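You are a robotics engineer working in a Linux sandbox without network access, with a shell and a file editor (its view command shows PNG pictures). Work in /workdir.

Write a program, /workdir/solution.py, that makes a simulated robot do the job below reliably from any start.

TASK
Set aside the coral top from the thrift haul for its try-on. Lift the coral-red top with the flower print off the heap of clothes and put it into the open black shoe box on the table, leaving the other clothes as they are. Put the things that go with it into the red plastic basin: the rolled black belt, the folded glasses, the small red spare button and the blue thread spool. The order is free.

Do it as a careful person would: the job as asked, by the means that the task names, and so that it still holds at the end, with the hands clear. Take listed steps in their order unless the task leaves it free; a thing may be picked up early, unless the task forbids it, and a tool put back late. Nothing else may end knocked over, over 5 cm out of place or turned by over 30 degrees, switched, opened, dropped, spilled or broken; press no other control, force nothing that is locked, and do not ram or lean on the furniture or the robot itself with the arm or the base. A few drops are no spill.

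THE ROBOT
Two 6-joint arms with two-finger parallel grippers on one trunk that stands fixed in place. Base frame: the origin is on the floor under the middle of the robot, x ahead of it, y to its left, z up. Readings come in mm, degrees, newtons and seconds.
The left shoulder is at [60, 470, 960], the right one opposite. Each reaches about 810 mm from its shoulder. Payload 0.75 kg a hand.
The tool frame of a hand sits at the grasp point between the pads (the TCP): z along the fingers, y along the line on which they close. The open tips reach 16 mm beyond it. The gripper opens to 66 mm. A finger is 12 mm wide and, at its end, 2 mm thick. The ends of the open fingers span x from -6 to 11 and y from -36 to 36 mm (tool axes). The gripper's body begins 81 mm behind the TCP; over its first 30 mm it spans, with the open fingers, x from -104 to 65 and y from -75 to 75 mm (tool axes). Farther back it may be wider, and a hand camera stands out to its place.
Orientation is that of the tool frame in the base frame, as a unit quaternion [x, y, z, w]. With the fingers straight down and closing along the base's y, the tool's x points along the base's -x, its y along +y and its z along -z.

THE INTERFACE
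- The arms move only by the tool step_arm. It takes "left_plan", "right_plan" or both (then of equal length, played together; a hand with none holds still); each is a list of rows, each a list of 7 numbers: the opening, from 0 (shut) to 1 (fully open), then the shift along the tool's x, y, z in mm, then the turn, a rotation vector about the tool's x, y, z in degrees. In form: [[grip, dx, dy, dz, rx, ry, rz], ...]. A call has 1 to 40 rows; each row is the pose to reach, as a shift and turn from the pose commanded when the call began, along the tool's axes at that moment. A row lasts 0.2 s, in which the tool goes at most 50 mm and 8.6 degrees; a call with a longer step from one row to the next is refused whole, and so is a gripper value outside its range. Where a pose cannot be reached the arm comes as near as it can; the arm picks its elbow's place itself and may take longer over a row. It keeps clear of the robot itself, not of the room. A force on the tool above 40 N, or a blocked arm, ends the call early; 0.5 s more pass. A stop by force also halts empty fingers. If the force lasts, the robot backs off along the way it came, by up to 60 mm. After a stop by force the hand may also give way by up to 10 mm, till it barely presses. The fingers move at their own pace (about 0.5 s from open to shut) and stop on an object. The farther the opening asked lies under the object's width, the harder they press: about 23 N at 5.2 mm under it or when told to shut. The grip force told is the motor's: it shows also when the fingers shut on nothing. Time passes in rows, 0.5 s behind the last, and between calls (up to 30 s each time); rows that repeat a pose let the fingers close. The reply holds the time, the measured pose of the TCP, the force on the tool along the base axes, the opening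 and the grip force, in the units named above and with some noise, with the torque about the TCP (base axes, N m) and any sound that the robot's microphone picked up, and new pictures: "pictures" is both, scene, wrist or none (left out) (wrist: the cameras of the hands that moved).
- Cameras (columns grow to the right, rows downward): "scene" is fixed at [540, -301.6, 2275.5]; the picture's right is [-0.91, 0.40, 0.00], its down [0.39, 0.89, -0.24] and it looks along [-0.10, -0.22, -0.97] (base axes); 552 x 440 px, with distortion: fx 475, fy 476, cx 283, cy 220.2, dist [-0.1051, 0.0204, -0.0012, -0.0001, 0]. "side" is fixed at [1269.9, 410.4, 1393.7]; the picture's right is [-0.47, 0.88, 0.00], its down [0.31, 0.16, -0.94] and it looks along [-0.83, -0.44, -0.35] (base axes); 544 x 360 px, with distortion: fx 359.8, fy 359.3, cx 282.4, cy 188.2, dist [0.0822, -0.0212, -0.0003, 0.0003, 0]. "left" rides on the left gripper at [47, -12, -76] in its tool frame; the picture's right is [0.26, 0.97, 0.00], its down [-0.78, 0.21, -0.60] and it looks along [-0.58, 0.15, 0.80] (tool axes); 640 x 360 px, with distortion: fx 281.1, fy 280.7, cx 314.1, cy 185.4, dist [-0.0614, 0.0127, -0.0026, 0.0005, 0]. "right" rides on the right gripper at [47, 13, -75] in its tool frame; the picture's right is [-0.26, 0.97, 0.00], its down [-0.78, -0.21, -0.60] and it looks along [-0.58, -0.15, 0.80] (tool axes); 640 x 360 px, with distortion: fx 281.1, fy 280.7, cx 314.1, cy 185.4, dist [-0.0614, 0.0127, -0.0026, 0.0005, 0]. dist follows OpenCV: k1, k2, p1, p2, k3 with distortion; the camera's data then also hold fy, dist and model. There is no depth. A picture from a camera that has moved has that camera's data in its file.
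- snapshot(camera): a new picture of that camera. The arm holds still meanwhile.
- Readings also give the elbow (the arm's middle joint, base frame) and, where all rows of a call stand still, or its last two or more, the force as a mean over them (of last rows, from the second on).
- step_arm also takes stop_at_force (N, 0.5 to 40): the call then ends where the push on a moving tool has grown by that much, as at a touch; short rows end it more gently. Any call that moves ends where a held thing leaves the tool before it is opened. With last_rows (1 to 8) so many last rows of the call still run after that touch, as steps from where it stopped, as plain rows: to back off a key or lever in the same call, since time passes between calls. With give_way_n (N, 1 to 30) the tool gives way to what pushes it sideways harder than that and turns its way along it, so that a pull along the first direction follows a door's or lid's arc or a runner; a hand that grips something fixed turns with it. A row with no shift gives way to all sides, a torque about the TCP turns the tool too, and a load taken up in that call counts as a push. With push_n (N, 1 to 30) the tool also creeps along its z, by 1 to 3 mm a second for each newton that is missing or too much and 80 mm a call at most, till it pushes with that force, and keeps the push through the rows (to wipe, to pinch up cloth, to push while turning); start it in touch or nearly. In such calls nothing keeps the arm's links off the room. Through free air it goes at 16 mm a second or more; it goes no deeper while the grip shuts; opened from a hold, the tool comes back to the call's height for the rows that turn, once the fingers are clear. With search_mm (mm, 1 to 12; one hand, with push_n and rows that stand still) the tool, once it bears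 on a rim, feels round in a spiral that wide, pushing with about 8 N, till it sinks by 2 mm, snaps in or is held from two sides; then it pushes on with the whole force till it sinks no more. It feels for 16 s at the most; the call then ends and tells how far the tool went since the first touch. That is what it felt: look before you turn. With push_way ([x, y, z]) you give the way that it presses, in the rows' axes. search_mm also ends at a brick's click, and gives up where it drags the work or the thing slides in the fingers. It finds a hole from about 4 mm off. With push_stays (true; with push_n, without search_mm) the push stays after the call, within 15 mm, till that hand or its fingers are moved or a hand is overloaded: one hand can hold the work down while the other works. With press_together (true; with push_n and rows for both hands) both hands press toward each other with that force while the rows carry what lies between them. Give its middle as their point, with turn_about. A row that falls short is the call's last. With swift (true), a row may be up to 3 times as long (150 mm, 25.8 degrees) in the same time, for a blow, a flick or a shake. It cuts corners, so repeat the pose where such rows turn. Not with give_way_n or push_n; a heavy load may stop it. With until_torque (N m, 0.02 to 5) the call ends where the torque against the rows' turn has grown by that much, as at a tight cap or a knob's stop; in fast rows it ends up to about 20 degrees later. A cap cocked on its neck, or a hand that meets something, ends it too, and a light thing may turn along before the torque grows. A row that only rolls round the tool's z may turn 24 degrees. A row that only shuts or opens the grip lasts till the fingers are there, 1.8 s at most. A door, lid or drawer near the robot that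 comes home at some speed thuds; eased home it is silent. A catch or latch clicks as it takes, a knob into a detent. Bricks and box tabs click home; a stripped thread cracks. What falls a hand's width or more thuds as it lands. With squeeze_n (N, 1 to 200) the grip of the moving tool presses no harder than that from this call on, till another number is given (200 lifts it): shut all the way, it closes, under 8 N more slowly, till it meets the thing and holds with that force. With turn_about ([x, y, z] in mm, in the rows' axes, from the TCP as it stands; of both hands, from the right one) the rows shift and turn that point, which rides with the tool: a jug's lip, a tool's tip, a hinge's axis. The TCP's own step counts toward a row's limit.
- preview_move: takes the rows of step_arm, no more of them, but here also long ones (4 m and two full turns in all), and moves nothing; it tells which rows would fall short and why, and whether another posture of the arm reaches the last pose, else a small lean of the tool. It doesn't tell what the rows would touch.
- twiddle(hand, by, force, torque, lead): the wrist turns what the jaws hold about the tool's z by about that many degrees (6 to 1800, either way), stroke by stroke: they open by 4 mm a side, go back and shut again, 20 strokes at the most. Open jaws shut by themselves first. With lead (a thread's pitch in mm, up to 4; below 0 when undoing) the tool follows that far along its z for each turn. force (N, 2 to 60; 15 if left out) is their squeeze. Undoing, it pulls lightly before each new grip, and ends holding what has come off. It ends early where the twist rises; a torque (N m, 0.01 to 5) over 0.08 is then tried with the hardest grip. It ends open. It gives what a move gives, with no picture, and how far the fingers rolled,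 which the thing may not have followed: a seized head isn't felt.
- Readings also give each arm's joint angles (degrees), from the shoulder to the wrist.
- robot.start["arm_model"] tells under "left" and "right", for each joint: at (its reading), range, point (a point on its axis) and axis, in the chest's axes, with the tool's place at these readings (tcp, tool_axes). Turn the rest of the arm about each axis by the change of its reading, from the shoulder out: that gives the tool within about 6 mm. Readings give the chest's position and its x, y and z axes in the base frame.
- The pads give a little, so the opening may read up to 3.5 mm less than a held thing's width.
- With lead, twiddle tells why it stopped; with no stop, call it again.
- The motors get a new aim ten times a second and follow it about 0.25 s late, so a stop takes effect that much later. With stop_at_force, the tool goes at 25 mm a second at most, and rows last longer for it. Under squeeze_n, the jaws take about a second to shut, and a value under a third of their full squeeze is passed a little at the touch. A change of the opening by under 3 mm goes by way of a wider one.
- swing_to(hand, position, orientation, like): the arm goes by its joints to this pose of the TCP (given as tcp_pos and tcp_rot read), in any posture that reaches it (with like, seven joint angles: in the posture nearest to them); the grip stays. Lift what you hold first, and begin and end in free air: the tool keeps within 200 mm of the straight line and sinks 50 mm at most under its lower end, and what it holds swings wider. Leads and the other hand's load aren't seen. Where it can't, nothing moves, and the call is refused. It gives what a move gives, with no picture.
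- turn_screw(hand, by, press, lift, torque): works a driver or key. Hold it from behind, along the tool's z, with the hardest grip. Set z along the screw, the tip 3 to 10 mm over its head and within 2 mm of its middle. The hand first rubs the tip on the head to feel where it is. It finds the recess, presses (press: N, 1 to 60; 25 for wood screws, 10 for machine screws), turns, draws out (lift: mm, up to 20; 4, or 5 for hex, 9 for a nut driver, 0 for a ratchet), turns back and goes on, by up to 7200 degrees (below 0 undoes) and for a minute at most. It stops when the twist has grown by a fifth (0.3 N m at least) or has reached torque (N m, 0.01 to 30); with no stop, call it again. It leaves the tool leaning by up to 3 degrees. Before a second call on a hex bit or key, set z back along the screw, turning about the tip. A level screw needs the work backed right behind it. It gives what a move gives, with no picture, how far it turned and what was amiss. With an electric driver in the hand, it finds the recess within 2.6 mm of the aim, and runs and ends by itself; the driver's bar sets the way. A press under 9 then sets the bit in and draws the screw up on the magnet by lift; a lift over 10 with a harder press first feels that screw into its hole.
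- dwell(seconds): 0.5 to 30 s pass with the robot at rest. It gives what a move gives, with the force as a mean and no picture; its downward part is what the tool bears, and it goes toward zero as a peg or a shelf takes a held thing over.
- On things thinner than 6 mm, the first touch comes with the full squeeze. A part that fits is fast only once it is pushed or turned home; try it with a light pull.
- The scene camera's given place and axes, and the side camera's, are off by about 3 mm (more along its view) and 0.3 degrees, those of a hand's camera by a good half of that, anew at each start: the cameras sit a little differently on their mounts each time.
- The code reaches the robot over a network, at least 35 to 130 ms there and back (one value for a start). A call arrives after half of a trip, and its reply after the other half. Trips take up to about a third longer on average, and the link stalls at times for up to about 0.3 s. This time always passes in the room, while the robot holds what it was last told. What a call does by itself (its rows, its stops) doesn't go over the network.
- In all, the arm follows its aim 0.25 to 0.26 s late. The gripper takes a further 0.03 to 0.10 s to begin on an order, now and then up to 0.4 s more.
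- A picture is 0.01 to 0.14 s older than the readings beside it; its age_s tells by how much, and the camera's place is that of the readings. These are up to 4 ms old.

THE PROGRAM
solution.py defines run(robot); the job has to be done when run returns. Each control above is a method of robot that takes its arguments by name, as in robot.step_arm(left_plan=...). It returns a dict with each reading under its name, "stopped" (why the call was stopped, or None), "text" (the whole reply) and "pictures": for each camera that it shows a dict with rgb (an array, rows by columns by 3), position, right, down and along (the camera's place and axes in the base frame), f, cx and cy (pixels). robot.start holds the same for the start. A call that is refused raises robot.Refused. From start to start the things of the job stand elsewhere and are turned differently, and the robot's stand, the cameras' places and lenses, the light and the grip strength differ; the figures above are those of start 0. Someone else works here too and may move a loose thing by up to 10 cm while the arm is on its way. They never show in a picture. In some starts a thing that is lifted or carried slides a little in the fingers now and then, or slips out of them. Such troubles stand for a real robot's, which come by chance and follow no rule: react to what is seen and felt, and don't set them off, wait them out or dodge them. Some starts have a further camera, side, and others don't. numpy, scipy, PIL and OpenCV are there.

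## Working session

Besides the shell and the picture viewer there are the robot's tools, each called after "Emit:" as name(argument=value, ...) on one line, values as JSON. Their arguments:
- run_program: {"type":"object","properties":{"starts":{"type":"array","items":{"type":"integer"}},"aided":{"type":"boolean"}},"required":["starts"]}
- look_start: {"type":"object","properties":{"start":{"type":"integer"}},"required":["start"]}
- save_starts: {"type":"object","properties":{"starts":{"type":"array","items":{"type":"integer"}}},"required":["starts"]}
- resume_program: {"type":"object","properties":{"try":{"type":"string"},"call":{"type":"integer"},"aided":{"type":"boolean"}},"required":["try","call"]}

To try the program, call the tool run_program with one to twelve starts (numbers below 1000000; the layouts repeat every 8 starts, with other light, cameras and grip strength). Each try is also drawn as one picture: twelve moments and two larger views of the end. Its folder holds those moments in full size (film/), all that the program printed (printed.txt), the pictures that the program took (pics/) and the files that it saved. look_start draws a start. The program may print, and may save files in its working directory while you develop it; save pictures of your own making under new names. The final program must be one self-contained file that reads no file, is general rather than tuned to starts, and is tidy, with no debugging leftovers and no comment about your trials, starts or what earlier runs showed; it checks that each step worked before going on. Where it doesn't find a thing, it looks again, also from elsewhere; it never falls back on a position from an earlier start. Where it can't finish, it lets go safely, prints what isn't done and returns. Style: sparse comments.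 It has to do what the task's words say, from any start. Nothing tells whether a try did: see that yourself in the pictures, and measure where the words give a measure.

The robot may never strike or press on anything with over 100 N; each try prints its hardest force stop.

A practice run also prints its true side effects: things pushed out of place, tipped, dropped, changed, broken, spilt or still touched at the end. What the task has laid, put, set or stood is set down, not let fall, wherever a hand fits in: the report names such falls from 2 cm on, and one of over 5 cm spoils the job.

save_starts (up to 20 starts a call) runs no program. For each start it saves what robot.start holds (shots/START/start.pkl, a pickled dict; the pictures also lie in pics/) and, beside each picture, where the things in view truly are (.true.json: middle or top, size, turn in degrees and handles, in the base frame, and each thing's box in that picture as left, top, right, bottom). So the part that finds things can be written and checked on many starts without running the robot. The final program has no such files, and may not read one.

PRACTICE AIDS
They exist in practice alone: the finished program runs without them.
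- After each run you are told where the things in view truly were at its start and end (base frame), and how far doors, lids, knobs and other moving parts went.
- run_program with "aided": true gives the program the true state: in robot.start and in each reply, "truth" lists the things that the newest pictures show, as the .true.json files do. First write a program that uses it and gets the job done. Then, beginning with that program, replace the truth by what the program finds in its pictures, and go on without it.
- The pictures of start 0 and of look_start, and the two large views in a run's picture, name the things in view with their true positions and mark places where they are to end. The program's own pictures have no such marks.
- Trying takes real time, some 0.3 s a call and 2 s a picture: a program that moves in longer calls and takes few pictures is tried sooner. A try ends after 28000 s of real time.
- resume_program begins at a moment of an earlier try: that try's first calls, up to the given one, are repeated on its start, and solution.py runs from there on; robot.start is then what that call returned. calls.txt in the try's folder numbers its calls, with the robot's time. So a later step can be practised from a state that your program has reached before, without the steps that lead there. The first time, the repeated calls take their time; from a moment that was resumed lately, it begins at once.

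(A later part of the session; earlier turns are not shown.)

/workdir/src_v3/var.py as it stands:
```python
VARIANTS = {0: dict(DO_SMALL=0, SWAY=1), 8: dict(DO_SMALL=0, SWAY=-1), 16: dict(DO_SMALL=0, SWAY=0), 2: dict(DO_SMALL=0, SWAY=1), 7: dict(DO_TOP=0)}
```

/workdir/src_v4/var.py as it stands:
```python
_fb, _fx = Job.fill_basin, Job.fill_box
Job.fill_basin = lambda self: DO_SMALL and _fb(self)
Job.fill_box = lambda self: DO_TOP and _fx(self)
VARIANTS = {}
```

Emit:
run_program(starts=[9,13,20,17,18,21,22,23,25,27,32], aided=true)

```text
start 9: the program ran to its end; ended at 268 s after 153 calls; force stops 0; side effects: none; picture: runs/019_start9/film.png
truly, at the start (base frame, mm): rolled belt middle [451.0, 739.0, 779.0], turned 119.0 degrees; red plastic basin middle [630.0, 480.0, 798.0], turned -90.0 degrees; folded glasses middle [400.0, 560.0, 781.0], turned 0.0 degrees; button middle [433.0, 640.0, 762.0], turned 0.0 degrees; thread spool middle [685.0, 719.0, 781.0], turned -166.0 degrees; coral print fleece top middle [494.0, -132.0, 850.0], its own corners (two of the hem, then the upper outer ends) [[592.0, 3.0, 842.0], [608.0, -8.0, 830.0], [591.0, -66.0, 851.0], [577.0, -58.0, 853.0]], the middle of its top edge [580.0, -212.0, 816.0], 33% lying open; shoe box middle [441.0, 332.0, 820.0], turned -91.0 degrees; white sleeveless blouse middle [466.0, -179.0, 778.0], its own corners (two of the hem, then the upper outer ends) [[645.0, 10.0, 761.0], [286.0, -31.0, 719.0], [313.0, -44.0, 784.0], [596.0, -19.0, 771.0]], the middle of its top edge [453.0, -56.0, 789.0], 56% lying open; navy vest top middle [456.0, -160.0, 772.0], its own corners (two of the hem, then the upper outer ends) [[274.0, -237.0, 684.0], [593.0, -330.0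, 709.0], [557.0, -329.0, 762.0], [283.0, -231.0, 746.0]], the middle of its top edge [422.0, -262.0, 770.0], 58% lying open; taupe knitted tank middle [514.0, -127.0, 804.0], its own corners (two of the hem, then the upper outer ends) [[403.0, -258.0, 780.0], [411.0, -269.0, 794.0], [460.0, -238.0, 804.0], [448.0, -227.0, 807.0]], the middle of its top edge [590.0, -209.0, 823.0], 34% lying open; denim shorts middle [484.0, -105.0, 822.0], its own corners (two of the hem, then the upper outer ends) [[339.0, -230.0, 790.0], [334.0, -226.0, 791.0], [432.0, 26.0, 805.0], [434.0, 26.0, 799.0]], the middle of its top edge [596.0, 20.0, 801.0], 51% lying open; yellow halter top middle [386.0, -74.0, 792.0], its own corners [[279.0, -43.0, 631.0], [275.0, -84.0, 631.0], [537.0, -214.0, 821.0], [557.0, 29.0, 844.0]], 99% lying open
truly, at the end (base frame, mm): rolled belt middle [613.0, 492.0, 783.0], turned -146.0 degrees; red plastic basin middle [630.0, 480.0, 798.0], turned -90.0 degrees; folded glasses middle [624.0, 478.0, 821.0], turned 2.0 degrees; button middle [659.0, 454.0, 766.0], turned -70.0 degrees; thread spool middle [636.0, 435.0, 785.0], turned 84.0 degrees; coral print fleece top middle [448.0, 330.0, 806.0], its own corners (two of the hem, then the upper outer ends) [[484.0, 447.0, 773.0], [467.0, 442.0, 767.0], [460.0, 410.0, 771.0], [411.0, 408.0, 775.0]], the middle of its top edge [446.0, 292.0, 769.0], 22% lying open; shoe box middle [441.0, 335.0, 820.0], turned -91.0 degrees; white sleeveless blouse middle [467.0, -180.0, 778.0], its own corners (two of the hem, then the upper outer ends) [[645.0, 10.0, 761.0], [286.0, -32.0, 719.0], [314.0, -46.0, 785.0], [596.0, -20.0, 771.0]], the middle of its top edge [454.0, -57.0, 790.0], 56% lying open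; navy vest top middle [456.0, -160.0, 772.0], its own corners (two of the hem, then the upper outer ends) [[275.0, -236.0, 683.0], [593.0, -330.0, 708.0], [557.0, -330.0, 762.0], [283.0, -231.0, 745.0]], the middle of its top edge [422.0, -262.0, 770.0], 58% lying open; taupe knitted tank middle [517.0, -129.0, 805.0], its own corners (two of the hem, then the upper outer ends) [[406.0, -260.0, 780.0], [414.0, -271.0, 793.0], [463.0, -240.0, 805.0], [451.0, -230.0, 808.0]], the middle of its top edge [590.0, -211.0, 826.0], 36% lying open; denim shorts middle [485.0, -107.0, 824.0], its own corners (two of the hem, then the upper outer ends) [[341.0, -231.0, 789.0], [337.0, -228.0, 791.0], [432.0, 23.0, 807.0], [433.0, 23.0, 802.0]], the middle of its top edge [595.0, 19.0, 801.0], 50% lying open; yellow halter top middle [385.0, -76.0, 794.0], its own corners [[280.0, -41.0, 633.0], [275.0, -85.0, 634.0], [540.0, -211.0, 823.0], [551.0, 29.0, 847.0]], 97% lying open
Done.

start 13: the program ran to its end; ended at 255 s after 158 calls; force stops 0; side effects: none; picture: runs/019_start13/film.png
truly, at the start (base frame, mm): rolled belt middle [670.0, -415.0, 779.0], turned -133.0 degrees; red plastic basin middle [573.0, -743.0, 798.0], turned -135.0 degrees; folded glasses middle [462.0, -460.0, 781.0], turned -148.0 degrees; button middle [523.0, -615.0, 762.0], turned -93.0 degrees; thread spool middle [640.0, -568.0, 781.0], turned 60.0 degrees; coral print fleece top middle [44.0, -1079.0, 850.0], its own corners (two of the hem, then the upper outer ends) [[209.0, -1053.0, 842.0], [213.0, -1072.0, 830.0], [159.0, -1101.0, 851.0], [155.0, -1085.0, 853.0]], the middle of its top edge [48.0, -1196.0, 816.0], 33% lying open; shoe box middle [334.0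, -714.0, 820.0], turned -136.0 degrees
truly, at the end (base frame, mm): rolled belt middle [547.0, -745.0, 784.0], turned 112.0 degrees; red plastic basin middle [570.0, -740.0, 798.0], turned -135.0 degrees; folded glasses middle [559.0, -748.0, 823.0], turned 152.0 degrees; button middle [598.0, -760.0, 766.0], turned -33.0 degrees; thread spool middle [584.0, -698.0, 785.0], turned 140.0 degrees; coral print fleece top middle [313.0, -702.0, 804.0], its own corners (two of the hem, then the upper outer ends) [[435.0, -640.0, 767.0], [399.0, -618.0, 767.0], [351.0, -642.0, 771.0], [333.0, -620.0, 768.0]], the middle of its top edge [278.0, -731.0, 769.0], 22% lying open; shoe box middle [334.0, -711.0, 820.0], turned -136.0 degrees
Done.

start 20: the program ran to its end; ended at 351 s after 194 calls; force stops 0; side effects: none; picture: runs/019_start20/film.png
truly, at the start (base frame, mm): rolled belt middle [443.0, 727.0, 779.0], turned 94.0 degrees; red plastic basin middle [630.0, 480.0, 798.0], turned -90.0 degrees; folded glasses middle [400.0, 560.0, 781.0], turned 0.0 degrees; button middle [535.0, 629.0, 762.0], turned 142.0 degrees; thread spool middle [641.0, 704.0, 781.0], turned 20.0 degrees; coral print fleece top middle [494.0, -132.0, 850.0], its own corners (two of the hem, then the upper outer ends) [[592.0, 3.0, 842.0], [608.0, -8.0, 830.0], [591.0, -66.0, 851.0], [577.0, -58.0, 853.0]], the middle of its top edge [580.0, -212.0, 816.0], 33% lying open; shoe box middle [441.0, 332.0, 820.0], turned -91.0 degrees; white sleeveless blouse middle [466.0, -179.0, 778.0], its own corners (two of the hem, then the upper outer ends) [[645.0, 10.0, 761.0], [286.0, -31.0, 719.0], [313.0, -44.0, 784.0], [596.0, -19.0, 771.0]], the middle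 of its top edge [453.0, -56.0, 789.0], 56% lying open; navy vest top middle [456.0, -160.0, 772.0], its own corners (two of the hem, then the upper outer ends) [[274.0, -237.0, 684.0], [593.0, -330.0, 709.0], [557.0, -329.0, 762.0], [283.0, -231.0, 746.0]], the middle of its top edge [422.0, -262.0, 770.0], 58% lying open; taupe knitted tank middle [514.0, -127.0, 804.0], its own corners (two of the hem, then the upper outer ends) [[403.0, -258.0, 780.0], [411.0, -269.0, 794.0], [460.0, -238.0, 804.0], [448.0, -227.0, 807.0]], the middle of its top edge [590.0, -209.0, 823.0], 34% lying open; denim shorts middle [484.0, -105.0, 822.0], its own corners (two of the hem, then the upper outer ends) [[339.0, -230.0, 790.0], [334.0, -226.0, 791.0], [432.0, 26.0, 805.0], [434.0, 26.0, 799.0]], the middle of its top edge [596.0, 20.0, 801.0], 51% lying open; yellow halter top middle [386.0, -74.0, 792.0], its own corners [[279.0, -43.0, 631.0], [275.0, -84.0, 631.0], [537.0, -214.0, 821.0], [557.0, 29.0, 844.0]], 99% lying open
truly, at the end (base frame, mm): rolled belt middle [614.0, 463.0, 784.0], turned 144.0 degrees; red plastic basin middle [630.0, 478.0, 798.0], turned -90.0 degrees; folded glasses middle [627.0, 470.0, 824.0], turned 11.0 degrees; button middle [652.0, 445.0, 766.0], turned 88.0 degrees; thread spool middle [641.0, 524.0, 785.0], turned 40.0 degrees; coral print fleece top middle [452.0, 349.0, 807.0], its own corners (two of the hem, then the upper outer ends) [[530.0, 443.0, 797.0], [531.0, 341.0, 769.0], [402.0, 337.0, 769.0], [359.0, 427.0, 794.0]], the middle of its top edge [440.0, 336.0, 773.0], 27% lying open; shoe box middle [440.0, 338.0, 821.0], turned -92.0 degrees; white sleeveless blouse middle [467.0, -180.0, 778.0], its own corners (two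 of the hem, then the upper outer ends) [[645.0, 11.0, 761.0], [286.0, -31.0, 719.0], [314.0, -45.0, 785.0], [597.0, -19.0, 771.0]], the middle of its top edge [455.0, -56.0, 790.0], 56% lying open; navy vest top middle [456.0, -160.0, 772.0], its own corners (two of the hem, then the upper outer ends) [[275.0, -236.0, 683.0], [593.0, -330.0, 709.0], [557.0, -329.0, 762.0], [283.0, -230.0, 745.0]], the middle of its top edge [422.0, -262.0, 770.0], 58% lying open; taupe knitted tank middle [517.0, -128.0, 805.0], its own corners (two of the hem, then the upper outer ends) [[407.0, -259.0, 780.0], [415.0, -270.0, 794.0], [464.0, -239.0, 805.0], [452.0, -229.0, 808.0]], the middle of its top edge [591.0, -209.0, 826.0], 35% lying open; denim shorts middle [486.0, -106.0, 824.0], its own corners (two of the hem, then the upper outer ends) [[342.0, -229.0, 789.0], [337.0, -226.0, 791.0], [432.0, 25.0, 807.0], [434.0, 24.0, 801.0]], the middle of its top edge [596.0, 20.0, 801.0], 51% lying open; yellow halter top middle [386.0, -76.0, 793.0], its own corners [[279.0, -41.0, 632.0], [276.0, -85.0, 632.0], [538.0, -214.0, 824.0], [552.0, 29.0, 847.0]], 98% lying open
top: it is not in the fingers
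top: it is not in the fingers
top: it is not in the fingers
Done.

start 17: the program ran to its end; ended at 235 s after 89 calls; force stops 0; side effects: none; picture: runs/019_start17/film.png
truly, at the start (base frame, mm): rolled belt middle [451.0, 739.0, 779.0], turned 119.0 degrees; red plastic basin middle [630.0, 480.0, 798.0], turned -90.0 degrees; folded glasses middle [400.0, 560.0, 781.0], turned 0.0 degrees; button middle [433.0, 640.0, 762.0], turned 0.0 degrees; thread spool middle [685.0, 719.0, 781.0], turned -166.0 degrees; coral print fleece top middle [494.0, -132.0, 850.0], its own corners (two of the hem, then the upper outer ends) [[592.0, 3.0, 842.0], [608.0, -8.0, 830.0], [591.0, -66.0, 851.0], [577.0, -58.0, 853.0]], the middle of its top edge [580.0, -212.0, 816.0], 33% lying open; shoe box middle [441.0, 332.0, 820.0], turned -91.0 degrees; white sleeveless blouse middle [466.0, -179.0, 778.0], its own corners (two of the hem, then the upper outer ends) [[645.0, 10.0, 761.0], [286.0, -31.0, 719.0], [313.0, -44.0, 784.0], [596.0, -19.0, 771.0]], the middle of its top edge [453.0, -56.0, 789.0], 56% lying open; navy vest top middle [456.0, -160.0, 772.0], its own corners (two of the hem, then the upper outer ends) [[274.0, -237.0, 684.0], [593.0, -330.0, 709.0], [557.0, -329.0, 762.0], [283.0, -231.0, 746.0]], the middle of its top edge [422.0, -262.0, 770.0], 58% lying open; taupe knitted tank middle [514.0, -127.0, 804.0], its own corners (two of the hem, then the upper outer ends) [[403.0, -258.0, 780.0], [411.0, -269.0, 794.0], [460.0, -238.0, 804.0], [448.0, -227.0, 807.0]], the middle of its top edge [590.0, -209.0, 823.0], 34% lying open; denim shorts middle [484.0, -105.0, 822.0], its own corners (two of the hem, then the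 upper outer ends) [[339.0, -230.0, 790.0], [334.0, -226.0, 791.0], [432.0, 26.0, 805.0], [434.0, 26.0, 799.0]], the middle of its top edge [596.0, 20.0, 801.0], 51% lying open; yellow halter top middle [386.0, -74.0, 792.0], its own corners [[279.0, -43.0, 631.0], [275.0, -84.0, 631.0], [537.0, -214.0, 821.0], [557.0, 29.0, 844.0]], 99% lying open
truly, at the end (base frame, mm): rolled belt middle [451.0, 739.0, 779.0], turned 119.0 degrees; red plastic basin middle [631.0, 480.0, 798.0], turned -90.0 degrees; folded glasses middle [400.0, 560.0, 781.0], turned 0.0 degrees; button middle [433.0, 640.0, 762.0], turned 0.0 degrees; thread spool middle [685.0, 719.0, 781.0], turned -166.0 degrees; coral print fleece top middle [456.0, 353.0, 807.0], its own corners (two of the hem, then the upper outer ends) [[526.0, 401.0, 771.0], [508.0, 251.0, 770.0], [416.0, 279.0, 770.0], [352.0, 351.0, 789.0]], the middle of its top edge [397.0, 299.0, 788.0], 25% lying open; shoe box middle [442.0, 336.0, 821.0], turned -91.0 degrees; white sleeveless blouse middle [470.0, -180.0, 778.0], its own corners (two of the hem, then the upper outer ends) [[645.0, 11.0, 761.0], [282.0, -29.0, 721.0], [321.0, -50.0, 788.0], [599.0, -17.0, 770.0]], the middle of its top edge [461.0, -59.0, 789.0], 54% lying open; navy vest top middle [456.0, -160.0, 772.0], its own corners (two of the hem, then the upper outer ends) [[275.0, -236.0, 682.0], [593.0, -329.0, 708.0], [557.0, -330.0, 762.0], [283.0, -230.0, 745.0]], the middle of its top edge [421.0, -262.0, 769.0], 58% lying open; taupe knitted tank middle [527.0, -127.0, 804.0], its own corners (two of the hem, then the upper outer ends) [[422.0, -261.0, 781.0], [431.0, -272.0, 793.0], [479.0, -240.0, 802.0], [467.0, -230.0, 806.0]], the middle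 of its top edge [605.0, -204.0, 825.0], 33% lying open; yellow halter top middle [389.0, -81.0, 794.0], its own corners [[278.0, -50.0, 638.0], [276.0, -94.0, 639.0], [547.0, -215.0, 823.0], [551.0, 30.0, 848.0]], 97% lying open; denim shorts middle [495.0, -106.0, 822.0], its own corners (two of the hem, then the upper outer ends) [[358.0, -234.0, 786.0], [352.0, -231.0, 788.0], [434.0, 20.0, 807.0], [435.0, 20.0, 802.0]], the middle of its top edge [597.0, 22.0, 796.0], 49% lying open
top: it is not in the fingers
top: it is not in the fingers
top: it is not in the fingers
top: it is not in the fingers
Not done: the button into the basin, the belt into the basin, the spool into the basin, the glasses into the basin.

start 18: the program ran to its end; ended at 123 s after 50 calls; force stops 0; side effects: none; picture: runs/019_start18/film.png
truly, at the start (base frame, mm): rolled belt middle [403.0, 705.0, 779.0], turned -155.0 degrees; red plastic basin middle [580.0, 430.0, 798.0], turned -90.0 degrees; folded glasses middle [350.0, 510.0, 781.0], turned 0.0 degrees; button middle [543.0, 608.0, 762.0], turned -79.0 degrees; thread spool middle [592.0, 606.0, 781.0], turned -99.0 degrees; coral print fleece top middle [444.0, -182.0, 850.0], its own corners (two of the hem, then the upper outer ends) [[542.0, -47.0, 842.0], [558.0, -58.0, 830.0], [541.0, -116.0, 851.0], [527.0, -108.0, 853.0]], the middle of its top edge [530.0, -262.0, 816.0], 33% lying open; shoe box middle [391.0, 282.0, 820.0], turned -91.0 degrees; white sleeveless blouse middle [416.0, -229.0, 778.0], its own corners (two of the hem, then the upper outer ends) [[595.0, -40.0, 761.0], [236.0, -81.0, 719.0], [263.0, -94.0, 784.0], [546.0, -69.0, 771.0]], the middle of its top edge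 [403.0, -106.0, 789.0], 56% lying open; navy vest top middle [406.0, -210.0, 772.0], its own corners (two of the hem, then the upper outer ends) [[224.0, -287.0, 684.0], [543.0, -380.0, 709.0], [507.0, -379.0, 762.0], [233.0, -281.0, 746.0]], the middle of its top edge [372.0, -312.0, 770.0], 58% lying open; taupe knitted tank middle [464.0, -177.0, 804.0], its own corners (two of the hem, then the upper outer ends) [[353.0, -308.0, 780.0], [361.0, -319.0, 794.0], [410.0, -288.0, 804.0], [398.0, -277.0, 807.0]], the middle of its top edge [540.0, -259.0, 823.0], 34% lying open; denim shorts middle [434.0, -155.0, 822.0], its own corners (two of the hem, then the upper outer ends) [[289.0, -280.0, 790.0], [284.0, -276.0, 791.0], [382.0, -24.0, 805.0], [384.0, -24.0, 799.0]], the middle of its top edge [546.0, -30.0, 801.0], 51% lying open; yellow halter top middle [336.0, -124.0, 792.0], its own corners [[229.0, -93.0, 631.0], [225.0, -134.0, 631.0], [487.0, -264.0, 821.0], [507.0, -21.0, 844.0]], 99% lying open
truly, at the end (base frame, mm): rolled belt middle [403.0, 705.0, 779.0], turned -155.0 degrees; red plastic basin middle [580.0, 430.0, 798.0], turned -90.0 degrees; folded glasses middle [350.0, 510.0, 781.0], turned 0.0 degrees; button middle [543.0, 608.0, 762.0], turned -79.0 degrees; thread spool middle [592.0, 606.0, 781.0], turned -99.0 degrees; coral print fleece top middle [389.0, 288.0, 803.0], its own corners (two of the hem, then the upper outer ends) [[482.0, 352.0, 767.0], [480.0, 208.0, 859.0], [358.0, 306.0, 768.0], [370.0, 411.0, 771.0]], the middle of its top edge [416.0, 313.0, 777.0], 27% lying open; shoe box middle [391.0, 284.0, 820.0], turned -91.0 degrees; white sleeveless blouse middle [422.0, -230.0, 778.0], its own corners (two of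 the hem, then the upper outer ends) [[595.0, -39.0, 761.0], [232.0, -78.0, 723.0], [277.0, -100.0, 789.0], [553.0, -67.0, 768.0]], the middle of its top edge [418.0, -108.0, 790.0], 55% lying open; navy vest top middle [406.0, -210.0, 772.0], its own corners (two of the hem, then the upper outer ends) [[224.0, -286.0, 683.0], [543.0, -379.0, 708.0], [507.0, -380.0, 762.0], [233.0, -280.0, 745.0]], the middle of its top edge [372.0, -312.0, 769.0], 58% lying open; taupe knitted tank middle [482.0, -178.0, 804.0], its own corners (two of the hem, then the upper outer ends) [[376.0, -312.0, 781.0], [386.0, -323.0, 792.0], [434.0, -290.0, 801.0], [422.0, -280.0, 806.0]], the middle of its top edge [561.0, -255.0, 825.0], 33% lying open; denim shorts middle [450.0, -157.0, 822.0], its own corners (two of the hem, then the upper outer ends) [[312.0, -285.0, 786.0], [307.0, -282.0, 788.0], [388.0, -32.0, 809.0], [389.0, -32.0, 803.0]], the middle of its top edge [550.0, -27.0, 795.0], 47% lying open; yellow halter top middle [347.0, -129.0, 797.0], its own corners [[229.0, -92.0, 648.0], [226.0, -142.0, 648.0], [508.0, -261.0, 822.0], [510.0, -20.0, 843.0]], 96% lying open
top: it is not in the fingers
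Not done: the button into the basin, the belt into the basin, the spool into the basin, the glasses into the basin.

start 21: the program ran to its end; ended at 146 s after 60 calls; force stops 0; side effects: none; picture: runs/019_start21/film.png
truly, at the start (base frame, mm): rolled belt middle [670.0, -415.0, 779.0], turned -133.0 degrees; red plastic basin middle [573.0, -743.0, 798.0], turned -135.0 degrees; folded glasses middle [463.0, -460.0, 781.0], turned -148.0 degrees; button middle [523.0, -615.0, 762.0], turned -93.0 degrees; thread spool middle [640.0, -568.0, 781.0], turned 60.0 degrees; coral print fleece top middle [44.0, -1079.0, 850.0], its own corners (two of the hem, then the upper outer ends) [[209.0, -1053.0, 842.0], [213.0, -1072.0, 830.0], [159.0, -1101.0, 851.0], [155.0, -1085.0, 853.0]], the middle of its top edge [48.0, -1196.0, 816.0], 33% lying open; shoe box middle [335.0, -714.0, 820.0], turned -136.0 degrees
truly, at the end (base frame, mm): rolled belt middle [670.0, -415.0, 779.0], turned -133.0 degrees; red plastic basin middle [573.0, -743.0, 798.0], turned -135.0 degrees; folded glasses middle [463.0, -460.0, 781.0], turned -148.0 degrees; button middle [523.0, -615.0, 762.0], turned -93.0 degrees; thread spool middle [640.0, -568.0, 781.0], turned 60.0 degrees; coral print fleece top middle [327.0, -706.0, 806.0], its own corners (two of the hem, then the upper outer ends) [[437.0, -721.0, 795.0], [388.0, -757.0, 821.0], [266.0, -813.0, 812.0], [281.0, -641.0, 779.0]], the middle of its top edge [201.0, -740.0, 792.0], 30% lying open; shoe box middle [336.0, -712.0, 821.0], turned -137.0 degrees
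top: it is not in the fingers
Not done: the button into the basin, the belt into the basin, the spool into the basin, the glasses into the basin.

start 22: the program ran to its end; ended at 223 s after 91 calls; force stops 0; side effects: none; picture: runs/019_start22/film.png
truly, at the start (base frame, mm): rolled belt middle [498.0, 774.0, 779.0], turned -178.0 degrees; red plastic basin middle [630.0, 480.0, 798.0], turned -90.0 degrees; folded glasses middle [392.0, 561.0, 781.0], turned -2.0 degrees; button middle [584.0, 600.0, 762.0], turned 169.0 degrees; thread spool middle [594.0, 744.0, 781.0], turned 68.0 degrees; coral print fleece top middle [494.0, -132.0, 850.0], its own corners (two of the hem, then the upper outer ends) [[592.0, 3.0, 842.0], [608.0, -8.0, 830.0], [591.0, -66.0, 851.0], [577.0, -58.0, 853.0]], the middle of its top edge [580.0, -212.0, 816.0], 33% lying open; shoe box middle [441.0, 332.0, 820.0], turned -91.0 degrees; white sleeveless blouse middle [466.0, -179.0, 778.0], its own corners (two of the hem, then the upper outer ends) [[645.0, 10.0, 761.0], [286.0, -31.0, 719.0], [313.0, -44.0, 784.0], [596.0, -19.0, 771.0]], the middle of its top edge [453.0, -56.0, 789.0], 56% lying open; navy vest top middle [456.0, -160.0, 772.0], its own corners (two of the hem, then the upper outer ends) [[274.0, -237.0, 684.0], [593.0, -330.0, 709.0], [557.0, -329.0, 762.0], [283.0, -231.0, 746.0]], the middle of its top edge [422.0, -262.0, 770.0], 58% lying open; taupe knitted tank middle [514.0, -127.0, 804.0], its own corners (two of the hem, then the upper outer ends) [[403.0, -258.0, 780.0], [411.0, -269.0, 794.0], [460.0, -238.0, 804.0], [448.0, -227.0, 807.0]], the middle of its top edge [590.0, -209.0, 823.0], 34% lying open; denim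 shorts middle [484.0, -105.0, 822.0], its own corners (two of the hem, then the upper outer ends) [[339.0, -230.0, 790.0], [334.0, -226.0, 791.0], [432.0, 26.0, 805.0], [434.0, 26.0, 799.0]], the middle of its top edge [596.0, 20.0, 801.0], 51% lying open; yellow halter top middle [386.0, -74.0, 792.0], its own corners [[279.0, -43.0, 631.0], [275.0, -84.0, 631.0], [537.0, -214.0, 821.0], [557.0, 29.0, 844.0]], 99% lying open
truly, at the end (base frame, mm): rolled belt middle [498.0, 774.0, 779.0], turned -178.0 degrees; red plastic basin middle [631.0, 480.0, 798.0], turned -90.0 degrees; folded glasses middle [392.0, 561.0, 781.0], turned -2.0 degrees; button middle [584.0, 600.0, 762.0], turned 169.0 degrees; thread spool middle [594.0, 744.0, 781.0], turned 68.0 degrees; coral print fleece top middle [425.0, 374.0, 806.0], its own corners (two of the hem, then the upper outer ends) [[523.0, 469.0, 767.0], [531.0, 332.0, 787.0], [434.0, 387.0, 769.0], [498.0, 417.0, 772.0]], the middle of its top edge [417.0, 382.0, 778.0], 22% lying open; shoe box middle [441.0, 334.0, 822.0], turned -92.0 degrees; white sleeveless blouse middle [470.0, -179.0, 778.0], its own corners (two of the hem, then the upper outer ends) [[645.0, 11.0, 761.0], [284.0, -27.0, 721.0], [326.0, -43.0, 789.0], [600.0, -18.0, 769.0]], the middle of its top edge [461.0, -58.0, 790.0], 55% lying open; navy vest top middle [456.0, -159.0, 772.0], its own corners (two of the hem, then the upper outer ends) [[275.0, -234.0, 681.0], [593.0, -330.0, 709.0], [557.0, -329.0, 762.0], [283.0, -229.0, 744.0]], the middle of its top edge [421.0, -261.0, 769.0], 58% lying open; taupe knitted tank middle [524.0, -127.0, 805.0], its own corners (two of the hem, then the upper outer ends) [[416.0, -258.0, 781.0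], [425.0, -269.0, 794.0], [473.0, -238.0, 802.0], [462.0, -228.0, 807.0]], the middle of its top edge [601.0, -206.0, 825.0], 33% lying open; denim shorts middle [493.0, -106.0, 823.0], its own corners (two of the hem, then the upper outer ends) [[352.0, -230.0, 788.0], [347.0, -226.0, 789.0], [435.0, 21.0, 807.0], [436.0, 21.0, 801.0]], the middle of its top edge [598.0, 22.0, 797.0], 49% lying open; yellow halter top middle [392.0, -75.0, 796.0], its own corners [[279.0, -38.0, 643.0], [277.0, -80.0, 642.0], [548.0, -211.0, 823.0], [556.0, 30.0, 845.0]], 97% lying open
top: it is not in the fingers
top: it is not in the fingers
top: it is not in the fingers
Not done: the button into the basin, the belt into the basin, the spool into the basin, the glasses into the basin.

start 23: the program ran to its end; ended at 121 s after 48 calls; force stops 0; side effects: none; picture: runs/019_start23/film.png
truly, at the start (base frame, mm): rolled belt middle [582.0, -432.0, 779.0], turned -24.0 degrees; red plastic basin middle [573.0, -743.0, 798.0], turned -135.0 degrees; folded glasses middle [460.0, -530.0, 781.0], turned 136.0 degrees; button middle [655.0, -637.0, 762.0], turned 33.0 degrees; thread spool middle [664.0, -520.0, 781.0], turned 166.0 degrees; coral print fleece top middle [44.0, -1079.0, 850.0], its own corners (two of the hem, then the upper outer ends) [[209.0, -1053.0, 842.0], [213.0, -1072.0, 830.0], [159.0, -1101.0, 851.0], [155.0, -1085.0, 853.0]], the middle of its top edge [48.0, -1196.0, 816.0], 33% lying open; shoe box middle [334.0, -714.0, 820.0], turned -136.0 degrees
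truly, at the end (base frame, mm): rolled belt middle [582.0, -432.0, 779.0], turned -24.0 degrees; red plastic basin middle [575.0, -744.0, 798.0], turned -136.0 degrees; folded glasses middle [460.0, -530.0, 781.0], turned 136.0 degrees; button middle [655.0, -637.0, 762.0], turned 33.0 degrees; thread spool middle [664.0, -520.0, 781.0], turned 166.0 degrees; coral print fleece top middle [290.0, -754.0, 813.0], its own corners (two of the hem, then the upper outer ends) [[398.0, -761.0, 866.0], [421.0, -756.0, 769.0], [287.0, -773.0, 771.0], [276.0, -667.0, 773.0]], the middle of its top edge [248.0, -787.0, 788.0], 22% lying open; shoe box middle [336.0, -711.0, 821.0], turned -137.0 degrees
Not done: the button into the basin, the belt into the basin, the spool into the basin, the glasses into the basin.

start 25: the program ran to its end; ended at 79 s after 33 calls; force stops 0; side effects: none; picture: runs/019_start25/film.png
truly, at the start (base frame, mm): rolled belt middle [451.0, 739.0, 779.0], turned 119.0 degrees; red plastic basin middle [630.0, 480.0, 798.0], turned -90.0 degrees; folded glasses middle [400.0, 560.0, 781.0], turned 0.0 degrees; button middle [433.0, 640.0, 762.0], turned 0.0 degrees; thread spool middle [685.0, 719.0, 781.0], turned -166.0 degrees; coral print fleece top middle [494.0, -132.0, 850.0], its own corners (two of the hem, then the upper outer ends) [[592.0, 3.0, 842.0], [608.0, -8.0, 830.0], [591.0, -66.0, 851.0], [577.0, -58.0, 853.0]], the middle of its top edge [580.0, -212.0, 816.0], 33% lying open; shoe box middle [441.0, 332.0, 820.0], turned -91.0 degrees; white sleeveless blouse middle [466.0, -179.0, 778.0], its own corners (two of the hem, then the upper outer ends) [[645.0, 10.0, 761.0], [286.0,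 -31.0, 719.0], [313.0, -44.0, 784.0], [596.0, -19.0, 771.0]], the middle of its top edge [453.0, -56.0, 789.0], 56% lying open; navy vest top middle [456.0, -160.0, 772.0], its own corners (two of the hem, then the upper outer ends) [[274.0, -237.0, 684.0], [593.0, -330.0, 709.0], [557.0, -329.0, 762.0], [283.0, -231.0, 746.0]], the middle of its top edge [422.0, -262.0, 770.0], 58% lying open; taupe knitted tank middle [514.0, -127.0, 804.0], its own corners (two of the hem, then the upper outer ends) [[403.0, -258.0, 780.0], [411.0, -269.0, 794.0], [460.0, -238.0, 804.0], [448.0, -227.0, 807.0]], the middle of its top edge [590.0, -209.0, 823.0], 34% lying open; denim shorts middle [484.0, -105.0, 822.0], its own corners (two of the hem, then the upper outer ends) [[339.0, -230.0, 790.0], [334.0, -226.0, 791.0], [432.0, 26.0, 805.0], [434.0, 26.0, 799.0]], the middle of its top edge [596.0, 20.0, 801.0], 51% lying open; yellow halter top middle [386.0, -74.0, 792.0], its own corners [[279.0, -43.0, 631.0], [275.0, -84.0, 631.0], [537.0, -214.0, 821.0], [557.0, 29.0, 844.0]], 99% lying open
truly, at the end (base frame, mm): rolled belt middle [451.0, 739.0, 779.0], turned 119.0 degrees; red plastic basin middle [631.0, 480.0, 798.0], turned -90.0 degrees; folded glasses middle [400.0, 560.0, 781.0], turned 0.0 degrees; button middle [433.0, 640.0, 762.0], turned 0.0 degrees; thread spool middle [685.0, 719.0, 781.0], turned -166.0 degrees; coral print fleece top middle [453.0, 344.0, 803.0], its own corners (two of the hem, then the upper outer ends) [[492.0, 480.0, 780.0], [474.0, 446.0, 767.0], [468.0, 426.0, 774.0], [426.0, 435.0, 783.0]], the middle of its top edge [463.0, 316.0, 769.0], 23% lying open; shoe box middle [442.0, 333.0, 820.0], turned -91.0 degrees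; white sleeveless blouse middle [467.0, -180.0, 778.0], its own corners (two of the hem, then the upper outer ends) [[645.0, 10.0, 761.0], [286.0, -31.0, 719.0], [314.0, -45.0, 785.0], [596.0, -19.0, 771.0]], the middle of its top edge [454.0, -56.0, 789.0], 56% lying open; navy vest top middle [456.0, -160.0, 772.0], its own corners (two of the hem, then the upper outer ends) [[274.0, -236.0, 683.0], [593.0, -329.0, 708.0], [557.0, -330.0, 762.0], [283.0, -230.0, 745.0]], the middle of its top edge [422.0, -262.0, 769.0], 58% lying open; taupe knitted tank middle [516.0, -128.0, 805.0], its own corners (two of the hem, then the upper outer ends) [[405.0, -259.0, 780.0], [413.0, -270.0, 793.0], [463.0, -239.0, 805.0], [451.0, -229.0, 808.0]], the middle of its top edge [590.0, -210.0, 826.0], 34% lying open; denim shorts middle [485.0, -107.0, 824.0], its own corners (two of the hem, then the upper outer ends) [[341.0, -230.0, 789.0], [336.0, -227.0, 791.0], [432.0, 24.0, 807.0], [433.0, 23.0, 802.0]], the middle of its top edge [595.0, 19.0, 801.0], 51% lying open; yellow halter top middle [386.0, -76.0, 794.0], its own corners [[280.0, -42.0, 633.0], [275.0, -85.0, 634.0], [540.0, -211.0, 823.0], [553.0, 29.0, 845.0]], 97% lying open
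Not done: the button into the basin, the belt into the basin, the spool into the basin, the glasses into the basin.

start 27: the program ran to its end; ended at 258 s after 159 calls; force stops 0; side effects: none; picture: runs/019_start27/film.png
truly, at the start (base frame, mm): rolled belt middle [418.0, 770.0, 779.0], turned 33.0 degrees; red plastic basin middle [672.0, 644.0, 798.0], turned -45.0 degrees; folded glasses middle [378.0, 612.0, 781.0], turned -66.0 degrees; button middle [540.0, 591.0, 762.0], turned 20.0 degrees; thread spool middle [610.0, 820.0, 781.0], turned 63.0 degrees; coral print fleece top middle [1008.0, 114.0, 850.0], its own corners (two of the hem, then the upper outer ends) [[982.0, 280.0, 842.0], [1001.0, 283.0, 830.0], [1030.0, 230.0, 851.0], [1015.0, 226.0, 853.0]], the middle of its top edge [1125.0, 119.0, 816.0], 33% lying open; shoe box middle [643.0, 405.0, 820.0], turned -46.0 degrees
truly, at the end (base frame, mm): rolled belt middle [681.0, 660.0, 785.0], turned -13.0 degrees; red plastic basin middle [672.0, 644.0, 798.0], turned -45.0 degrees; folded glasses middle [661.0, 653.0, 823.0], turned 37.0 degrees; button middle [710.0, 641.0, 766.0], turned 40.0 degrees; thread spool middle [680.0, 595.0, 785.0], turned -17.0 degrees; coral print fleece top middle [1008.0, 114.0, 850.0], its own corners (two of the hem, then the upper outer ends) [[982.0, 280.0, 842.0], [1001.0, 283.0, 830.0], [1030.0, 230.0, 851.0], [1015.0, 226.0, 853.0]], the middle of its top edge [1125.0, 119.0, 816.0], 33% lying open; shoe box middle [643.0, 405.0, 820.0], turned -46.0 degrees
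belt: it is not in the fingers
Not done: the top into the box.

start 32: the program ran to its end; ended at 265 s after 158 calls; force stops 0; side effects: none; picture: runs/019_start32/film.png
truly, at the start (base frame, mm): rolled belt middle [618.0, -369.0, 779.0], turned -38.0 degrees; red plastic basin middle [573.0, -743.0, 798.0], turned -135.0 degrees; folded glasses middle [542.0, -523.0, 781.0], turned -128.0 degrees; button middle [659.0, -653.0, 762.0], turned 99.0 degrees; thread spool middle [674.0, -583.0, 781.0], turned -72.0 degrees; coral print fleece top middle [44.0, -1079.0, 850.0], its own corners (two of the hem, then the upper outer ends) [[209.0, -1053.0, 842.0], [213.0, -1072.0, 830.0], [159.0, -1101.0, 851.0], [155.0, -1085.0, 853.0]], the middle of its top edge [48.0, -1196.0, 816.0], 33% lying open; shoe box middle [334.0, -714.0, 820.0], turned -136.0 degrees
truly, at the end (base frame, mm): rolled belt middle [551.0, -744.0, 783.0], turned 107.0 degrees; red plastic basin middle [572.0, -742.0, 798.0], turned -135.0 degrees; folded glasses middle [568.0, -748.0, 822.0], turned 142.0 degrees; button middle [659.0, -653.0, 762.0], turned 99.0 degrees; thread spool middle [606.0, -716.0, 785.0], turned -34.0 degrees; coral print fleece top middle [44.0, -1079.0, 850.0], its own corners (two of the hem, then the upper outer ends) [[209.0, -1053.0, 842.0], [213.0, -1072.0, 830.0], [159.0, -1101.0, 851.0], [155.0, -1085.0, 853.0]], the middle of its top edge [48.0, -1196.0, 816.0], 33% lying open; shoe box middle [334.0, -714.0, 820.0], turned -136.0 degrees
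button: the hand has no way to it
button: the hand has no way to it
button: the hand has no way to it
button: the hand has no way to it
button: the hand has no way to it
button: the hand has no way to it
button: the hand has no way to it
button: the hand has no way to it
button: the hand has no way to it
Not done: the button into the basin, the top into the box.
```

```bash
cd /workdir && ls && wc -l src/*.py && cat src/var.py && cat build.sh final.sh
```

```text
__pycache__
build.sh
final.sh
pics
runs
shots
solution.py
src
src_v1
src_v2
src_v3
src_v4
start0
w
  103 src/a_geo.py
  310 src/b_see.py
  262 src/c_arm.py
  165 src/d_plan.py
   59 src/dbg.py
  579 src/e_job.py
   20 src/p_survey.py
   15 src/var.py
 1513 total
_fb, _fx, _lay = Job.fill_basin, Job.fill_box, Job.lay_top
Job.fill_basin = lambda self: DO_SMALL and _fb(self)
Job.fill_box = lambda self: DO_TOP and _fx(self)
LAY_SHIFT = None
def _lay2(self, name):
    global LAY_SHIFT
    if LAY_SHIFT is None: return _lay(self, name)
    box, fb, R = self.box, self.follow_box, self.along_box(0)
    self.box = replace(box, place=box.place + LAY_SHIFT[0] * R[:, 0] + LAY_SHIFT[1] * self.held[2] * R[:, 1]); self.follow_box = lambda v: None; LAY_SHIFT = None
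    try: _lay(self, name)
    finally: self.box, self.follow_box = box, fb
Job.lay_top = _lay2
T = dict(DO_SMALL=0); S = dict(DO_TOP=0)
VARIANTS = {17: T, 18: dict(T, TOP_BITE=32), 21: dict(T, TOP_BITE=40, TOP_LAYERS=0.1), 22: dict(T, LAY_SHIFT=(0, 50)), 23: dict(T, LAY_SHIFT=(105, 0)),
            25: dict(T, TOP_BITE=24), 27: S, 32: S}
#!/bin/bash
# usage: build.sh part... ; concatenates into solution.py
cd /workdir/src && cat "$@" > /workdir/solution.py && python3 -m py_compile /workdir/solution.py && echo built
#!/bin/bash
cd /workdir/src && cat a_geo.py b_see.py c_arm.py d_plan.py e_job.py | grep -v '^ *\(dbg\|peek\)(' > /workdir/solution.py && python3 -m py_compile /workdir/solution.py && ! grep -n 'dbg\|peek' /workdir/solution.py && echo final built
```

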